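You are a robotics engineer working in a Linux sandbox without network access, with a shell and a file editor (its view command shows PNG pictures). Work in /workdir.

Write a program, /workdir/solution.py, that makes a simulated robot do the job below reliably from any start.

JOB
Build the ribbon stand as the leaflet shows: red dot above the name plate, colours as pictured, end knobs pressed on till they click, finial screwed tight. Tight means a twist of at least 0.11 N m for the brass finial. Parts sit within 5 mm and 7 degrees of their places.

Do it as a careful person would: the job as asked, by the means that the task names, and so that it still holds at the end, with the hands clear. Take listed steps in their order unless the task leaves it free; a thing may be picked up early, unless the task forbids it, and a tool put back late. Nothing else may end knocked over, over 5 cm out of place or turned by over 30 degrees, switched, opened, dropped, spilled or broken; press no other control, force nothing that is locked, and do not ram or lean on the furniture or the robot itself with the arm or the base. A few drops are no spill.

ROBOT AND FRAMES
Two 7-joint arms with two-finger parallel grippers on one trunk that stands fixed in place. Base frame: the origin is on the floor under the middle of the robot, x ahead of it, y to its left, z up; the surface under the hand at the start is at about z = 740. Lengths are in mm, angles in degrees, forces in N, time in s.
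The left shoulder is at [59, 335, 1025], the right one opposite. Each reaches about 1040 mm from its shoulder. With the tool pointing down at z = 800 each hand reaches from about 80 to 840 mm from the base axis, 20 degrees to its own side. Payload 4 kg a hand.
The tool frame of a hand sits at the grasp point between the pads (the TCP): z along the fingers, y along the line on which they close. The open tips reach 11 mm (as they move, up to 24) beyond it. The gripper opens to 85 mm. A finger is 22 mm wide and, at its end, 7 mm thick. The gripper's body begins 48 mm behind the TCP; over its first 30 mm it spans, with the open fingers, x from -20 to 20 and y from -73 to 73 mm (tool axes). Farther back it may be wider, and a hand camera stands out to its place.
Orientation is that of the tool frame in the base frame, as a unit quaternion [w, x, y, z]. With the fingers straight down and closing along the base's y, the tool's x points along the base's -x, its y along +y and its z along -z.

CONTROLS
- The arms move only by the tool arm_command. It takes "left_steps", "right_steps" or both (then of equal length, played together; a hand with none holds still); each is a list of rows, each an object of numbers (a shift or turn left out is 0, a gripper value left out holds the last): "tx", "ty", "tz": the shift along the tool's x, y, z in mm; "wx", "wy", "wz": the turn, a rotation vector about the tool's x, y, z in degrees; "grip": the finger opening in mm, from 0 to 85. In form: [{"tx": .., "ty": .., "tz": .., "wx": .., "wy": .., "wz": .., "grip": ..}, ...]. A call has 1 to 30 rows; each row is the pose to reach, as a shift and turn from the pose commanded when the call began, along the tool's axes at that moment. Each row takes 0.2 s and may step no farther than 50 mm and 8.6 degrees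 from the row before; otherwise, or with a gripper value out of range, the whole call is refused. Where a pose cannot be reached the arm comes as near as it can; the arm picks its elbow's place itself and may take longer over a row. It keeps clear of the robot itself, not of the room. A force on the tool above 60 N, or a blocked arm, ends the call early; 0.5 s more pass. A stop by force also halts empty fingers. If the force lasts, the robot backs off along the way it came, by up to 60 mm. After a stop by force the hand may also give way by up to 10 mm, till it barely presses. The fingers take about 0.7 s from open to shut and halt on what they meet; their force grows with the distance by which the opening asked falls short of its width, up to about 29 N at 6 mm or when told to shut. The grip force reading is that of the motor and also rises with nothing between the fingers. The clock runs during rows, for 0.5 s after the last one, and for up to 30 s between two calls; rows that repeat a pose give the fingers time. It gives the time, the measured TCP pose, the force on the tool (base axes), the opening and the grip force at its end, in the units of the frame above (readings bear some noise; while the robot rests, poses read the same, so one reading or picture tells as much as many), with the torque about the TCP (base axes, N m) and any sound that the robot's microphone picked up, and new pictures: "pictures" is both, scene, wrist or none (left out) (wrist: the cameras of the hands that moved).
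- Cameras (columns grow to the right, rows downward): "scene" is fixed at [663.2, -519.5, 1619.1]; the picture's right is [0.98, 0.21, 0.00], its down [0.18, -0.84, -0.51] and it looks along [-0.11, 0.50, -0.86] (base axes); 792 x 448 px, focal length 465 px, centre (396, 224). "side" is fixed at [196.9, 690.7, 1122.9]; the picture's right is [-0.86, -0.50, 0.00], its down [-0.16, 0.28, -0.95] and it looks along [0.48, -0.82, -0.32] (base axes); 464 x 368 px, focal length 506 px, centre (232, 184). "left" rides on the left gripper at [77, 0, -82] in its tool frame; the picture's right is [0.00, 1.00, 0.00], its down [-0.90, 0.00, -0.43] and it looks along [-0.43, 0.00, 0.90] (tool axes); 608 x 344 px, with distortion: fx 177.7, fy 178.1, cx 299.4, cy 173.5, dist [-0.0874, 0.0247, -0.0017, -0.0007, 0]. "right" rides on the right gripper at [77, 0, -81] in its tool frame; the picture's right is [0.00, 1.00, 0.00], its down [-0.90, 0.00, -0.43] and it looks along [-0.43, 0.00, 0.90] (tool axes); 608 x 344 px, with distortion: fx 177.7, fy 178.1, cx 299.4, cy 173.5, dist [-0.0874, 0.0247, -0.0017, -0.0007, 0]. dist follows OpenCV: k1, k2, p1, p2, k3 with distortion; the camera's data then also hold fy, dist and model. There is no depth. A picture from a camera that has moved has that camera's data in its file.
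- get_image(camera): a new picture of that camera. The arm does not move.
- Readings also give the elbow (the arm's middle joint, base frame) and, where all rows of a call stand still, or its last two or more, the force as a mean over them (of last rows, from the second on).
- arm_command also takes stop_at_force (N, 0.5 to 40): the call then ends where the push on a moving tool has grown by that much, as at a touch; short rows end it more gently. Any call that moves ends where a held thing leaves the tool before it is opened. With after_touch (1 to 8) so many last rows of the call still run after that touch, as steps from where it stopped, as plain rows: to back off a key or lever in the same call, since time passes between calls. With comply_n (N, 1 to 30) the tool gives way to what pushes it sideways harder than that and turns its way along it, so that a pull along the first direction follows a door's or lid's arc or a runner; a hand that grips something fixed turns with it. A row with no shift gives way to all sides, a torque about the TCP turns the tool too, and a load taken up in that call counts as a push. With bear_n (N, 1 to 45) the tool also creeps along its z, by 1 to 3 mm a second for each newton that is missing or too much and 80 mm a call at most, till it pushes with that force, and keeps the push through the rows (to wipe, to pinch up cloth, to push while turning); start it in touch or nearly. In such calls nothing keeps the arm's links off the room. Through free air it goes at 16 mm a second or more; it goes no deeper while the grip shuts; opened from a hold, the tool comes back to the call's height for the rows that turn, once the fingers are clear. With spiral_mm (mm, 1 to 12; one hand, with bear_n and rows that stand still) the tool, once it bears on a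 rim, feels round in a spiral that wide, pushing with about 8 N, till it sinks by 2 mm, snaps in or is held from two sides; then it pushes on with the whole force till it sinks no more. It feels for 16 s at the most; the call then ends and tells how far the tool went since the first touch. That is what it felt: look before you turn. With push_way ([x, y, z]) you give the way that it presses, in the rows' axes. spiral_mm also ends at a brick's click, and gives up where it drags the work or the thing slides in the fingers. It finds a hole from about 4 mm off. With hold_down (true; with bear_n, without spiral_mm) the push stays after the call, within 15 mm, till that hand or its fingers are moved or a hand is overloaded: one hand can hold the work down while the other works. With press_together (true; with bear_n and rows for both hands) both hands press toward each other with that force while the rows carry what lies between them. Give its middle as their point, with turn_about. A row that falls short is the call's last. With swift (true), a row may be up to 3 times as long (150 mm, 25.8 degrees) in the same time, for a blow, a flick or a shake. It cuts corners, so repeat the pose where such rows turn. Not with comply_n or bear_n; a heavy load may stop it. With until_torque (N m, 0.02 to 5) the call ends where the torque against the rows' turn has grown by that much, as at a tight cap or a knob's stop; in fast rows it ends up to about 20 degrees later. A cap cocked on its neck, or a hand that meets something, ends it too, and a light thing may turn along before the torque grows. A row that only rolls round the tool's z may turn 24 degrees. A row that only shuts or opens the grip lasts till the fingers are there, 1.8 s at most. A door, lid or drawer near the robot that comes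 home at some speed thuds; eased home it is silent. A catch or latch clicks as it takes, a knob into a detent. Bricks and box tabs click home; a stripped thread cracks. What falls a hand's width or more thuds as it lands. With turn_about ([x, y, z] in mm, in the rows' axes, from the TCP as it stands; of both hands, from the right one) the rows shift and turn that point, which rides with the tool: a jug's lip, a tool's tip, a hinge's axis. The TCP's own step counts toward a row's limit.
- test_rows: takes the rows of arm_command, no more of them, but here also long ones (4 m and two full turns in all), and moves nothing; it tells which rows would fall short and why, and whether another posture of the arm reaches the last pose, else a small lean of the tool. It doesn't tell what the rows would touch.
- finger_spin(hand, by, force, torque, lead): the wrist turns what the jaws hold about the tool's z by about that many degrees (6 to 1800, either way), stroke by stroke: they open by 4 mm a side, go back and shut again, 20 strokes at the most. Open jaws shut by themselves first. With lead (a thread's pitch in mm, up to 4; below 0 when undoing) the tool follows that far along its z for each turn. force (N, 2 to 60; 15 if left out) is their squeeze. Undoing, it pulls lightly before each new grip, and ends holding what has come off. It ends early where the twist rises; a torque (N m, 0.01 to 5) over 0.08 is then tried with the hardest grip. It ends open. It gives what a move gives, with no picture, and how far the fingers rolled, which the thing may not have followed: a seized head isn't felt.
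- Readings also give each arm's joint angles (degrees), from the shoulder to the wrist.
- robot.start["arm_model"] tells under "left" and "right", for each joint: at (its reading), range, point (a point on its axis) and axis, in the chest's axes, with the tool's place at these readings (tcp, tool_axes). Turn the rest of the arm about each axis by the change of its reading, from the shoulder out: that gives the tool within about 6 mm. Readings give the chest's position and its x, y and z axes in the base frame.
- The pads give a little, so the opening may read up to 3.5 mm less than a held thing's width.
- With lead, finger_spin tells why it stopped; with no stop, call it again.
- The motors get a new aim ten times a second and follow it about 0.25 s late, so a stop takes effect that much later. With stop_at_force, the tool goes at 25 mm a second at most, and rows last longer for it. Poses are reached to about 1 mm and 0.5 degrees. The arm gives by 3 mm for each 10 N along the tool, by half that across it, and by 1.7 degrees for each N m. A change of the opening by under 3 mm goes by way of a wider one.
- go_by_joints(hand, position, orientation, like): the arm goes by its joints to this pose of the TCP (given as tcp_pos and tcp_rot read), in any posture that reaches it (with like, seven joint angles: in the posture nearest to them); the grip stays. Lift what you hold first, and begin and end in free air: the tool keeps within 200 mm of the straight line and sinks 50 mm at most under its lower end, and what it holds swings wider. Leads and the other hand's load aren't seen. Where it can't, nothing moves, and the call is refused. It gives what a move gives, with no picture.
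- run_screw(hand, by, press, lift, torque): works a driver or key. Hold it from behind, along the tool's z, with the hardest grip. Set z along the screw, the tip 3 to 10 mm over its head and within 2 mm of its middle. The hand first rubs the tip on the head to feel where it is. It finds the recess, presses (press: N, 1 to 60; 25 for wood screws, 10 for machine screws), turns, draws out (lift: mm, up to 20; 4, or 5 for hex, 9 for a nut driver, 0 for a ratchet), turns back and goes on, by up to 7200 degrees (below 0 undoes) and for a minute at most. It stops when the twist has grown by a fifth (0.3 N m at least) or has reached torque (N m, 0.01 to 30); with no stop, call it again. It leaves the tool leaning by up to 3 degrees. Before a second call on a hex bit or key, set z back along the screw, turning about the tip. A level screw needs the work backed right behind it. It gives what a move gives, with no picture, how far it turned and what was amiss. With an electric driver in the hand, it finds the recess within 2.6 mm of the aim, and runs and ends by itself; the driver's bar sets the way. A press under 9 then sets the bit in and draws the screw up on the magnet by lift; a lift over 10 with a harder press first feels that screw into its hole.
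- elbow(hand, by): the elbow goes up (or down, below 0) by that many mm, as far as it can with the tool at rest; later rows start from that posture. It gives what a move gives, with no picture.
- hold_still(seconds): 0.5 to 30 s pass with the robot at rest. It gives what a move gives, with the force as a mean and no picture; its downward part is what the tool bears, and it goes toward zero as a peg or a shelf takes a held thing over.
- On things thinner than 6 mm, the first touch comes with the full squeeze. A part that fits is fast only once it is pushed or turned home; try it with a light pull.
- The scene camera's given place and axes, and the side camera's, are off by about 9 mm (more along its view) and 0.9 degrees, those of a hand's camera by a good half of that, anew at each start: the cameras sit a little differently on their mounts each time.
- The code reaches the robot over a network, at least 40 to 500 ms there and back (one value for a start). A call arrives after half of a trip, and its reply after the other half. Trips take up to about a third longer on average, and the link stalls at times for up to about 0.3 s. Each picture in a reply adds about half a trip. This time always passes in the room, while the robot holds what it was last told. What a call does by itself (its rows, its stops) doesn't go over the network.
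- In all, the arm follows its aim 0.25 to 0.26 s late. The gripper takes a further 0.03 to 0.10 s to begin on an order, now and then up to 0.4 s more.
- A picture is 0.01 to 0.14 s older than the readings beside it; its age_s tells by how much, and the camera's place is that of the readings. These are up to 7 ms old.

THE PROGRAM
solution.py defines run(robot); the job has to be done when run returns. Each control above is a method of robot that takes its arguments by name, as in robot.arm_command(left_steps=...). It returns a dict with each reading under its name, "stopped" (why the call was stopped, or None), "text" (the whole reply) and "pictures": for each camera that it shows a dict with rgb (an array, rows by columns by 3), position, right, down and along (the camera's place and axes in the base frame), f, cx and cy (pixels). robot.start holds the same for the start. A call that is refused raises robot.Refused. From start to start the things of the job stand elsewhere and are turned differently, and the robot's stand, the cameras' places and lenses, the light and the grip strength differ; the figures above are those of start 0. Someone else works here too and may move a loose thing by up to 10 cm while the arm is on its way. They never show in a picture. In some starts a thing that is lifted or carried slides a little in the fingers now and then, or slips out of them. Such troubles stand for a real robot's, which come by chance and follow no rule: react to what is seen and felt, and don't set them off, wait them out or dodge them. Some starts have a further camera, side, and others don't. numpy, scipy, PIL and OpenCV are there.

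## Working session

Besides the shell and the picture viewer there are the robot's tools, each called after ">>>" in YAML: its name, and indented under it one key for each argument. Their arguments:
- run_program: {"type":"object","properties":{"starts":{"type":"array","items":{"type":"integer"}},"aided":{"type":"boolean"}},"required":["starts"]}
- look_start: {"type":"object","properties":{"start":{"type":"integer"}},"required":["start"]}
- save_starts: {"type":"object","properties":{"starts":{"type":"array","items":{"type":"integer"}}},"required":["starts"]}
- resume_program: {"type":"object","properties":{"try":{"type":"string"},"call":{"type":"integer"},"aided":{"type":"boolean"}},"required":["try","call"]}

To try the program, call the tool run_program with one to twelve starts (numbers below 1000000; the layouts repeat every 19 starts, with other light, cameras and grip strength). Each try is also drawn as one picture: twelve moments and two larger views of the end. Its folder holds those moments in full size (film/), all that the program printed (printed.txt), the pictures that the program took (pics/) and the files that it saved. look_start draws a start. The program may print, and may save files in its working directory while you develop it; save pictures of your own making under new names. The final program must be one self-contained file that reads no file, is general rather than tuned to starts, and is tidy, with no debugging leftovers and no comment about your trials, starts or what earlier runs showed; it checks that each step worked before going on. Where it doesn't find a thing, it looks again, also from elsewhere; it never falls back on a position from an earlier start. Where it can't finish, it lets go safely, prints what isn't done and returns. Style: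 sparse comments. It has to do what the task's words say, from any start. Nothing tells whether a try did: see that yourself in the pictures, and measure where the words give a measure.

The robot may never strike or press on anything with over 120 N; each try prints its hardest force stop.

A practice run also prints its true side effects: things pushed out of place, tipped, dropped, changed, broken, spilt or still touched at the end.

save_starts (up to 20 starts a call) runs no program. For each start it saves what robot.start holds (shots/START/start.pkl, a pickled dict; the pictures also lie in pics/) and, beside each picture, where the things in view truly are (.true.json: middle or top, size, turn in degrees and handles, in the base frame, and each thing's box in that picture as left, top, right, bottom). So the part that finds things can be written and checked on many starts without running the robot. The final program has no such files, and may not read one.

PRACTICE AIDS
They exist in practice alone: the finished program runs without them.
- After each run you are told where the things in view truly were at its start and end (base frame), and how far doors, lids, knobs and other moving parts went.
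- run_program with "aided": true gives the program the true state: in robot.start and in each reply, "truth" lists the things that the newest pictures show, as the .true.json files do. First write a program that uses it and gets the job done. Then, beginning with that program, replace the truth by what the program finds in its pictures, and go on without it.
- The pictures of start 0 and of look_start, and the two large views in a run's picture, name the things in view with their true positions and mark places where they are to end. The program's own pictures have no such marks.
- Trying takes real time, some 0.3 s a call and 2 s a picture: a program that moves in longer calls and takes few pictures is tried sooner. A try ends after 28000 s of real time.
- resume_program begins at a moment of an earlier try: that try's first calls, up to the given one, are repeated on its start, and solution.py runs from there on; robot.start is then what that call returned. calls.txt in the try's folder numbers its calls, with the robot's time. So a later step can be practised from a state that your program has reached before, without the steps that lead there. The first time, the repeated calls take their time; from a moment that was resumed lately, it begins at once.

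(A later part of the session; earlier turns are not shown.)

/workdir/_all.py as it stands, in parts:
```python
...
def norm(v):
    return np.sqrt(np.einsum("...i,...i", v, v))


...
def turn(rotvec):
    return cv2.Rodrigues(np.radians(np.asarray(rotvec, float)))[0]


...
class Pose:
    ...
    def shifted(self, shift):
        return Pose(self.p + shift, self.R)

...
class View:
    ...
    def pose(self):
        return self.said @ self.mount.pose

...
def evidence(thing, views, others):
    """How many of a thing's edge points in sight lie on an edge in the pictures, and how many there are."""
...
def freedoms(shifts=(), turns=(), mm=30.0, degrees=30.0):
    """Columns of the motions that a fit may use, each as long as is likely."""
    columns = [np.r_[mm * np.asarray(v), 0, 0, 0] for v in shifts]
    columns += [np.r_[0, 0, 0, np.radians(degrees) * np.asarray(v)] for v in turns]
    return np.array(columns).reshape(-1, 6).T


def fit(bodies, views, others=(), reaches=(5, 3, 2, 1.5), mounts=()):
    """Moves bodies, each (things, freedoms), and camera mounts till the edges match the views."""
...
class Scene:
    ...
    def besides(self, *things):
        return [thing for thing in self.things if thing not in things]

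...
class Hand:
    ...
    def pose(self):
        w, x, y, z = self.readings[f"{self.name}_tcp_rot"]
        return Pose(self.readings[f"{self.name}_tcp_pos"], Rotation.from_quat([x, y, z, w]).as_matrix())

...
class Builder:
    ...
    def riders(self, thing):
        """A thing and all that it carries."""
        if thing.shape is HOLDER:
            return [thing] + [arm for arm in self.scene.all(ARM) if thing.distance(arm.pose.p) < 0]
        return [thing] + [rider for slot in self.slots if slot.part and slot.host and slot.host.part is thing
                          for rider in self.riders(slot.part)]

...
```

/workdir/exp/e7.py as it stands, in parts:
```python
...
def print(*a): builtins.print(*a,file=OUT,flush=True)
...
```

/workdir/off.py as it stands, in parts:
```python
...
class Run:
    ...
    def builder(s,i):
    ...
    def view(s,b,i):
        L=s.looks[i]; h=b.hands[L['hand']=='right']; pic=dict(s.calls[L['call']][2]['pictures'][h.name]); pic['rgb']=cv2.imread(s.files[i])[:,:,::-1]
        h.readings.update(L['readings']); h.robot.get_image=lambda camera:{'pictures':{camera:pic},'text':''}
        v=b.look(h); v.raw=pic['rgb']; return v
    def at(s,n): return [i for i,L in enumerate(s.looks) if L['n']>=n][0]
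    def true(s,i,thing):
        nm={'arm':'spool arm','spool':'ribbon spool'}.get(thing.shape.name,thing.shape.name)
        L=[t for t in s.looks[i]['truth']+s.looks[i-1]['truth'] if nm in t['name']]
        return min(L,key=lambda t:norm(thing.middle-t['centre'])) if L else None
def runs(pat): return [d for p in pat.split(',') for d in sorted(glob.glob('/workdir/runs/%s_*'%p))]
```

```bash
cd /workdir && cat > t.py <<'E'
import pickle,numpy as np,sys
d=f'runs/012_start6'; calls,looks=pickle.load(open(d+'/log.pkl','rb'))
for i,c in list(enumerate(calls))[126:175]:
    T=c[2]['truth']; P=[t for t in T if 'post' in t['name']]
    A=[t for t in T if 'spool arm' in t['name'] and 30<t['centre'][1]<200 and t['centre'][0]>480]
    if c[0]!='get_image': print(i+1,'bear' if 'bear_n' in c[1] else 'push' if 'stop_at_force' in c[1] else 'move',[(t['centre'][1],t['tilt']) for t in P],[(t['centre'][1:],t['tilt']) for t in A],end=' | ')
E
python3 t.py
```

```text
127 move [(15.0, 0)] [([47.0, 933.0], 92)] | 129 move [(15.0, 0)] [([47.0, 933.0], 92)] | 130 push [(15.0, 0)] [([47.0, 933.0], 92)] | 131 move [(15.0, 0)] [([47.0, 933.0], 92)] | 132 move [(15.0, 0)] [([47.0, 933.0], 92)] | 133 move [(15.0, 0)] [([47.0, 933.0], 92)] | 134 move [(15.0, 0)] [([47.0, 933.0], 92)] | 135 move [(15.0, 0)] [([47.0, 933.0], 92)] | 136 move [(15.0, 0)] [([47.0, 933.0], 92)] | 139 move [(15.0, 0)] [([47.0, 933.0], 92)] | 140 push [(18.0, 2)] [([52.0, 933.0], 94)] | 141 bear [(18.0, 2)] [([52.0, 933.0], 94)] | 142 bear [(18.0, 2)] [([53.0, 933.0], 94)] | 143 move [(15.0, 0)] [([47.0, 933.0], 92)] | 144 move [(15.0, 0)] [([47.0, 933.0], 92)] | 147 move [(15.0, 0)] [([47.0, 933.0], 92)] | 148 push [(18.0, 2)] [([52.0, 933.0], 94)] | 149 bear [(19.0, 2)] [([53.0, 933.0], 94)] | 150 bear [(19.0, 2)] [([53.0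, 933.0], 94)] | 151 move [(15.0, 0)] [([120.0, 752.0], 100)] | 152 move [(15.0, 0)] [([120.0, 752.0], 100)] | 155 move [(15.0, 0)] [([120.0, 752.0], 100)] | 156 push [(17.0, 2)] [([120.0, 752.0], 100)] | 157 push [(18.0, 2)] [([120.0, 752.0], 100)] | 158 move [(15.0, 0)] [([120.0, 752.0], 100)] | 159 move [(15.0, 0)] [([120.0, 752.0], 100)] | 162 move [(15.0, 0)] [([120.0, 752.0], 100)] | 163 push [(18.0, 2)] [([120.0, 752.0], 100)] | 164 bear [(18.0, 2)] [([121.0, 752.0], 100)] | 165 bear [(18.0, 2)] [([121.0, 752.0], 100)] | 166 move [(15.0, 0)] [([121.0, 752.0], 100)] | 167 move [(15.0, 0)] [([121.0, 752.0], 100)] | 168 move [(15.0, 0)] [([121.0, 752.0], 100)] | 169 move [(15.0, 0)] [([121.0, 752.0], 100)] | 170 move [(15.0, 0)] [([121.0, 752.0], 100)] | 171 move [(15.0, 0)] [([121.0, 752.0], 100)] | 173 move [(15.0, 0)] [([121.0, 752.0], 100)] | 174 push [(15.0, 0)] [([121.0, 752.0], 100)] | 175 move [(15.0, 0)] [([121.0, 752.0], 100)] | 
```

```bash
cd /workdir && ls shots/3/pics exp; python3 - <<'E'
import json,glob
j=json.load(open(glob.glob('shots/3/pics/*scene*.true.json')[0]))
print(type(j), j.keys() if isinstance(j,dict) else '')
for t in (j if isinstance(j,list) else j['things'])[:4]: print(t)
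E
ls v | tr '\n' ' '
```

```text
exp:
base0.py
e1.py
e2.py
e3.py
e4.py
e5.py
e6.py
e7.py
wig.py

shots/3/pics:
000_left.json
000_left.png
000_left.true.json
000_right.json
000_right.png
000_right.true.json
000_scene.json
000_scene.png
000_scene.true.json
000_side.json
000_side.png
000_side.true.json
<class 'dict'> dict_keys(['time_s', 'things'])
{'name': 'iron foot', 'centre': [525.0, 1.0, 761.0], 'size': [150.0, 110.0, 42.0], 'yaw': 89.0, 'tilt': 0, 'foot_top_z': [740.0, 782.0], 'box': [365, 275, 456, 363]}
{'name': 'wooden post', 'centre': [327.0, 150.0, 848.0], 'size': [40.0, 28.0, 216.0], 'yaw': 112.0, 'tilt': 0, 'foot_top_z': [740.0, 956.0], 'box': [517, 243, 569, 308]}
{'name': 'spool arm', 'centre': [421.0, 227.0, 789.0], 'size': [15.0, 15.0, 82.0], 'yaw': -83.0, 'tilt': 0, 'foot_top_z': [748.0, 830.0], 'box': [533, 342, 547, 358]}
{'name': 'small red ribbon spool', 'centre': [300.0, -246.0, 755.0], 'size': [56.0, 56.0, 30.0], 'yaw': -86.0, 'tilt': 0, 'foot_top_z': [740.0, 770.0], 'box': [387, 167, 411, 193]}
scene0.png scene1.png scene2.png 
```

```bash
cd /workdir && ls start0/pics pics | head -30; python3 - <<'E'
import cv2,numpy as np,glob
for f in glob.glob('start0/pics/*.png')+glob.glob('pics/*.png')[:8]:
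    im=cv2.imread(f).astype(int); m=(im[...,0]>220)&(im[...,2]>220)&(im[...,1]<60); print(f,m.sum())
for f in sorted(glob.glob('runs/01[01]*/film.png')):
    im=cv2.imread(f).astype(int); m=(im[...,0]>220)&(im[...,2]>220)&(im[...,1]<60); print(f[5:-9],m[600:,:640].sum(),m[600:,640:].sum(),end='; ')
E
```

```text
pics:

start0/pics:
000_left.json
000_left.png
000_right.json
000_right.png
000_scene.json
000_scene.png
000_side.json
000_side.png
start0/pics/000_scene.png 1923
start0/pics/000_left.png 2166
start0/pics/000_right.png 1963
start0/pics/000_side.png 2297
010_start10 124 0; 010_start13 30 1260; 010_start2 106 285; 010_start9 151 0; 011_start0 50 251; 011_start1 137 0; 011_start11 132 0; 011_start12 188 0; 011_start14 53 0; 011_start16 192 0; 011_start3 176 0; 011_start4 13 0; 011_start5 91 65; 011_start6 114 55; 011_start7 116 0; 011_start8 35 147; 
```

```bash
cd /workdir && python3 - <<'E'
import cv2,numpy as np
a=cv2.imread('start0/pics/000_side.png'); b=cv2.imread('start0/pics/000_left.png')
cv2.imwrite('v/a.png',np.hstack([cv2.resize(a[:344],None,fx=1.4,fy=1.4),cv2.resize(b,None,fx=1.4,fy=1.4)]))
E
```

```text
(no output)
```

View /workdir/v/a.png

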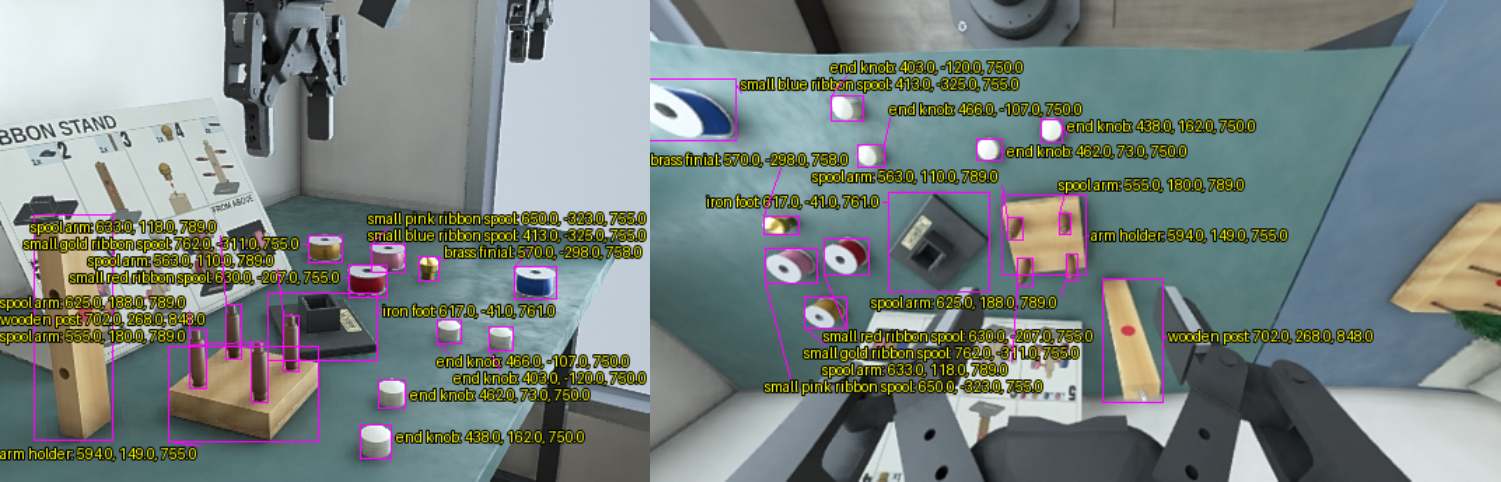

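```bash
cd /workdir && ls runs/002_start0/pics runs/003_start13/pics | grep png | tr '\n' ' '; cat mont.py; python3 - <<'E'
import cv2,numpy as np,glob
F=sorted(glob.glob('runs/002_start0/pics/*.png')+glob.glob('runs/003_start13/pics/*.png'))
F=[f for f in F if 'left' in f or 'right' in f][:24]
ims=[cv2.putText(cv2.resize(cv2.imread(f),(228,129)),f[5:8]+f.split('/')[-1][:7],(2,12),0,.4,(0,0,255)) for f in F]
while len(ims)%6: ims.append(ims[0]*0)
cv2.imwrite('v/a.png',np.vstack([np.hstack(ims[i:i+6]) for i in range(0,len(ims),6)]))
E
```

```text
000_left.png 000_right.png 000_scene.png 000_side.png 003_right.png 006_right.png 008_right.png 012_right.png 015_right.png 017_right.png 022_right.png 024_right.png 029_right.png 032_right.png 037_left.png 039_left.png 043_left.png 044_scene.png 045_side.png 049_left.png 050_side.png 000_left.png 000_right.png 000_scene.png 000_side.png 081_right.png 083_scene.png 085_right.png 087_right.png 088_left.png 090_left.png 093_left.png 095_right.png import sys,pickle,cv2,numpy as np
def mont(ims,cols,out,scale=1):
    ims=[cv2.resize(i,None,fx=scale,fy=scale,interpolation=cv2.INTER_CUBIC) if scale!=1 else i for i in ims]
    h=max(i.shape[0] for i in ims); w=max(i.shape[1] for i in ims)
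    rows=(len(ims)+cols-1)//cols
    M=np.zeros((rows*h,cols*w,3),np.uint8)
    for k,i in enumerate(ims):
        M[k//cols*h:k//cols*h+i.shape[0],k%cols*w:k%cols*w+i.shape[1]]=i
    cv2.imwrite(out,M)
if __name__=='__main__':
    L=pickle.load(open(sys.argv[1]+'/log.pkl','rb'))
    sc=float(sys.argv[2]); cols=int(sys.argv[3])
    idx=[int(a) for a in sys.argv[4:]] or range(len(L))
    ims=[]
    for i in idx:
        im=L[i]['pic']['rgb'][:,:,::-1].copy(); cv2.putText(im,f"{i} {L[i]['tag']}",(5,15),0,.5,(0,0,255),1); ims.append(im)
    mont(ims,cols,'v/a.png',sc)
```

View /workdir/v/a.png

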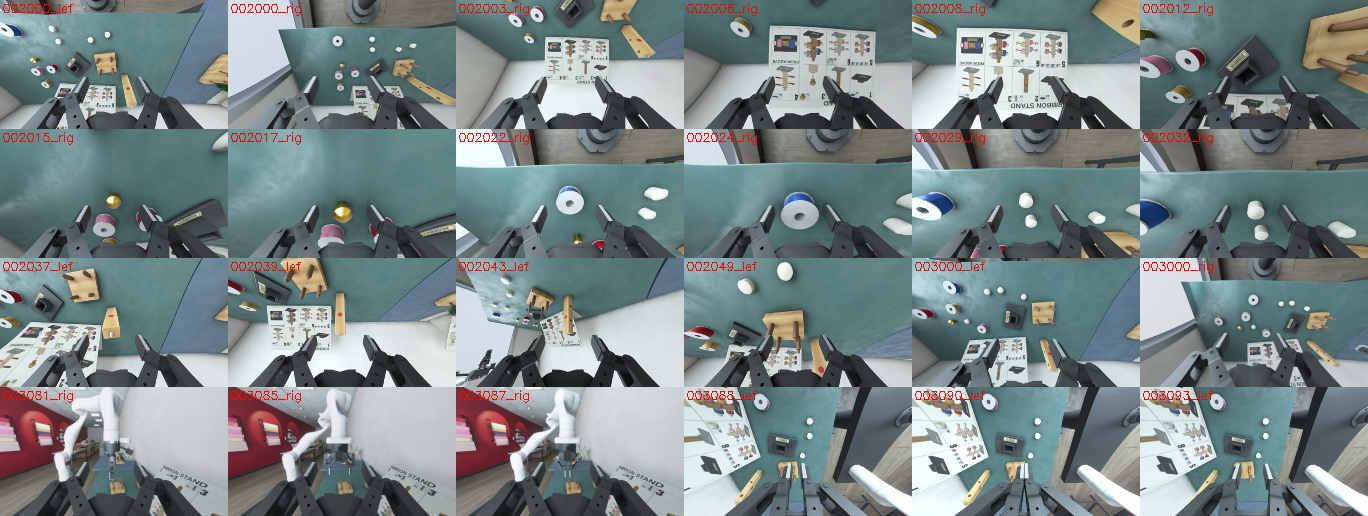

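```bash
cd /workdir && python3 - <<'E'
import cv2,numpy as np
im=cv2.imread('runs/002_start0/pics/008_right.png')[60:185,90:330][::-1,::-1]
cv2.imwrite('v/a.png',cv2.resize(im,None,fx=5.5,fy=5.5,interpolation=cv2.INTER_CUBIC))
E
```

```text
(no output)
```

View /workdir/v/a.png

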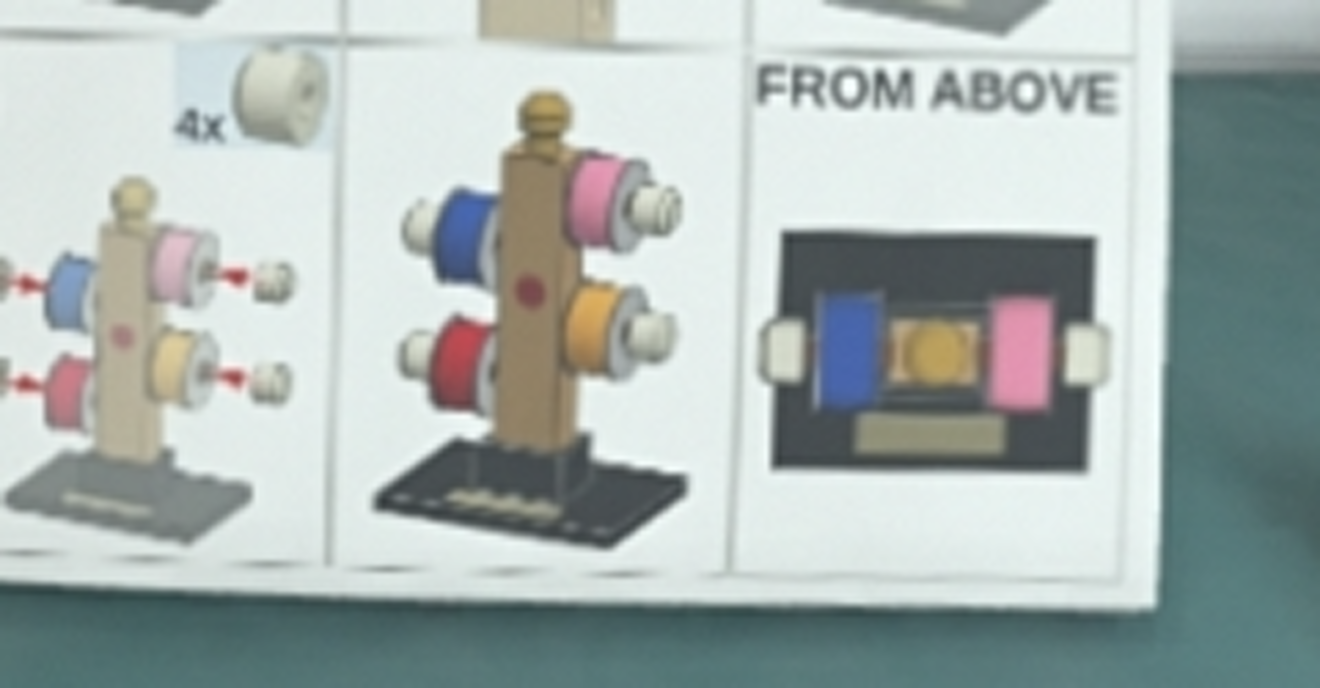

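```bash
cd /workdir
cat > ag.py <<'E'
import glob,re,sys,collections,numpy as np
D=collections.defaultdict(list)
for p in sys.argv[1].split(','):
  for f in sorted(glob.glob('runs/%s_*/dev.txt'%p)):
    who=''
    for l in open(f):
        if '  pic ' in l: who=l.split()[4].split('<')[-1]
        m=re.search(r' (hold|confirm) (?:\w+ )??(foot|post|arm|spool|knob|finial|holder|leaflet) (True |False )?agree ([\d.]+)/(\d+)',l)
        if m and m[3]!='False ': D[m[1],m[2],who].append((float(m[4]),int(m[5])))
for k,v in sorted(D.items()):
    a=np.array(v); print(*k,len(v),'agree',np.sort(a[:,0])[:4],'med %.2f'%np.median(a[:,0]),'count min/med',a[:,1].min(),np.median(a[:,1]))
E
python3 ag.py 011
```

```text
confirm arm insert 172 agree [0.1  0.1  0.15 0.15] med 0.49 count min/med 6.0 107.0
confirm arm pick_up 43 agree [0.36 0.42 0.43 0.46] med 0.62 count min/med 42.0 104.0
confirm arm set_down 2 agree [0.71 0.88] med 0.79 count min/med 108.0 110.0
confirm arm survey 8 agree [0.4  0.48 0.59 0.59] med 0.61 count min/med 136.0 397.5
confirm finial insert 10 agree [0.65 0.66 0.69 0.71] med 0.71 count min/med 187.0 195.5
confirm finial pick_up 10 agree [0.68 0.69 0.77 0.78] med 0.81 count min/med 83.0 90.5
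confirm finial survey 4 agree [0.42 0.43 0.46 0.75] med 0.45 count min/med 273.0 276.0
confirm foot insert 23 agree [0.59 0.6  0.61 0.62] med 0.67 count min/med 338.0 385.0
confirm foot pick_up 6 agree [0.74 0.74 0.76 0.77] med 0.77 count min/med 233.0 245.5
confirm foot set_down 5 agree [0.65 0.76 0.78 0.79] med 0.78 count min/med 244.0 247.0
confirm foot survey 19 agree [0.52 0.53 0.6  0.67] med 0.72 count min/med 440.0 808.0
confirm holder survey 20 agree [0.72 0.73 0.73 0.74] med 0.81 count min/med 396.0 663.0
confirm knob insert 32 agree [0.33 0.4  0.45 0.49] med 0.73 count min/med 127.0 157.0
confirm knob pick_up 32 agree [0.99 0.99 1.   1.  ] med 1.00 count min/med 77.0 81.0
confirm knob survey 80 agree [0.68 0.68 0.68 0.68] med 0.78 count min/med 99.0 259.5
confirm leaflet survey 20 agree [0.89 0.93 0.93 0.93] med 0.94 count min/med 390.0 403.5
confirm post insert 293 agree [0.06 0.34 0.46 0.52] med 0.79 count min/med 21.0 160.0
confirm post pick_up 11 agree [0.78 0.82 0.87 0.87] med 0.91 count min/med 209.0 215.0
confirm post survey 1 agree [0.81] med 0.81 count min/med 576.0 576.0
confirm spool insert 35 agree [0.48 0.53 0.64 0.65] med 0.72 count min/med 144.0 177.0
confirm spool pick_up 37 agree [0.97 0.97 0.98 0.98] med 1.00 count min/med 91.0 91.0
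confirm spool survey 63 agree [0.66 0.67 0.69 0.77] med 0.87 count min/med 111.0 420.0
hold arm insert 88 agree [0.46 0.48 0.48 0.48] med 0.59 count min/med 74.0 123.0
hold arm set_down 2 agree [0.37 0.54] med 0.46 count min/med 49.0 51.5
hold finial insert 10 agree [0.51 0.51 0.53 0.65] med 0.65 count min/med 48.0 59.5
hold foot set_down 5 agree [0.68 0.75 0.76 0.78] med 0.76 count min/med 133.0 136.0
hold knob insert 32 agree [0.44 0.45 0.46 0.46] med 0.58 count min/med 124.0 137.0
hold post insert 12 agree [0.73 0.76 0.78 0.81] med 0.90 count min/med 192.0 197.0
hold spool insert 36 agree [0.43 0.52 0.53 0.53] med 0.65 count min/med 102.0 191.5
```

```bash
cd /workdir && cat r.sh; cat > t.py <<'E'
from off import *
import collections
D=collections.defaultdict(list)
for d in runs('011')[int(sys.argv[1])::2]:
    if d.endswith(('t0','t5','t6','t8')): continue
    R=Run(d)
    for i,(who,slot) in R.who.items():
        if who!='pick_up': continue
        b=R.builder(i); v=R.view(b,i); h=b.hands[R.looks[i]['hand']=='right']
        carried=[r for t in b.scene.things for r in b.riders(t)[1:]]
        for t in b.scene.besides(*carried):
            if norm(t.middle-h.pose.p)>260: continue
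            for tag,sh in(('here',0),('gone',70)):
                tr=t.at(t.pose.shifted(sh*turn(i*77*Z)@X)); o=b.scene.besides(t)
                fit([([tr],freedoms((X,Y),(),2))],[v],o,(3,2,1.5)); hits,c=evidence(tr,[v],o)
                if c>50: D[t.shape.name,tag].append((round(hits/c,2),c,d[-2:],i))
for k,v in sorted(D.items()):
    v.sort(); print(k,len(v),[tuple(map(str,x)) for x in v[:3]] if k[1]=='here' else np.percentile([x[0] for x in v],[50,80,95]))
E
sh r.sh t.py | tr -d "'"
```

```text
export OMP_NUM_THREADS=1; (python3 $1 0 > o0 2>&1 & sleep 1; python3 $1 1 > o1 2>&1; wait); cat o0 o1
(finial, gone) 2 [0. 0. 0.]
(finial, here) 4 [(0.79, 91, 14, 15), (0.86, 83, 11, 15), (0.88, 83, t7, 18)]
(foot, gone) 12 [0.13 0.22 0.27]
(foot, here) 16 [(0.57, 70, 11, 75), (0.61, 173, t3, 27), (0.66, 76, t3, 85)]
(holder, gone) 22 [0.02 0.15 0.34]
(holder, here) 21 [(0.6, 150, 11, 75), (0.77, 285, t7, 71), (0.78, 55, 14, 92)]
(knob, gone) 46 [0.   0.04 0.16]
(knob, here) 55 [(0.6, 70, t3, 85), (0.69, 84, 14, 77), (0.71, 53, 14, 15)]
(post, gone) 5 [0.04 0.06 0.08]
(post, here) 5 [(0.82, 215, t7, 13), (0.87, 215, t3, 10), (0.91, 214, 14, 10)]
(spool, gone) 32 [0.02 0.03 0.07]
(spool, here) 31 [(0.68, 74, t3, 15), (0.82, 130, 14, 15), (0.82, 142, 14, 57)]
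(finial, gone) 6 [0.   0.01 0.01]
(finial, here) 5 [(0.69, 90, 12, 17), (0.7, 92, 16, 15), (0.79, 90, t4, 23)]
(foot, gone) 23 [0.07 0.12 0.27]
(foot, here) 23 [(0.08, 247, t4, 10), (0.62, 142, t1, 82), (0.65, 125, 12, 17)]
(holder, gone) 21 [0.03 0.1  0.21]
(holder, here) 21 [(0.78, 232, t1, 92), (0.84, 285, 16, 67), (0.86, 285, t1, 87)]
(knob, gone) 50 [0.   0.03 0.14]
(knob, here) 60 [(0.69, 91, 16, 62), (0.72, 91, 16, 25), (0.73, 91, 12, 62)]
(post, gone) 4 [0.01 0.06 0.09]
(post, here) 4 [(0.8, 214, t1, 13), (0.85, 215, 12, 10), (0.9, 209, 16, 10)]
(spool, gone) 32 [0.02 0.06 0.16]
(spool, here) 30 [(0.01, 91, 12, 52), (0.8, 74, t4, 15), (0.82, 87, 16, 52)]
```

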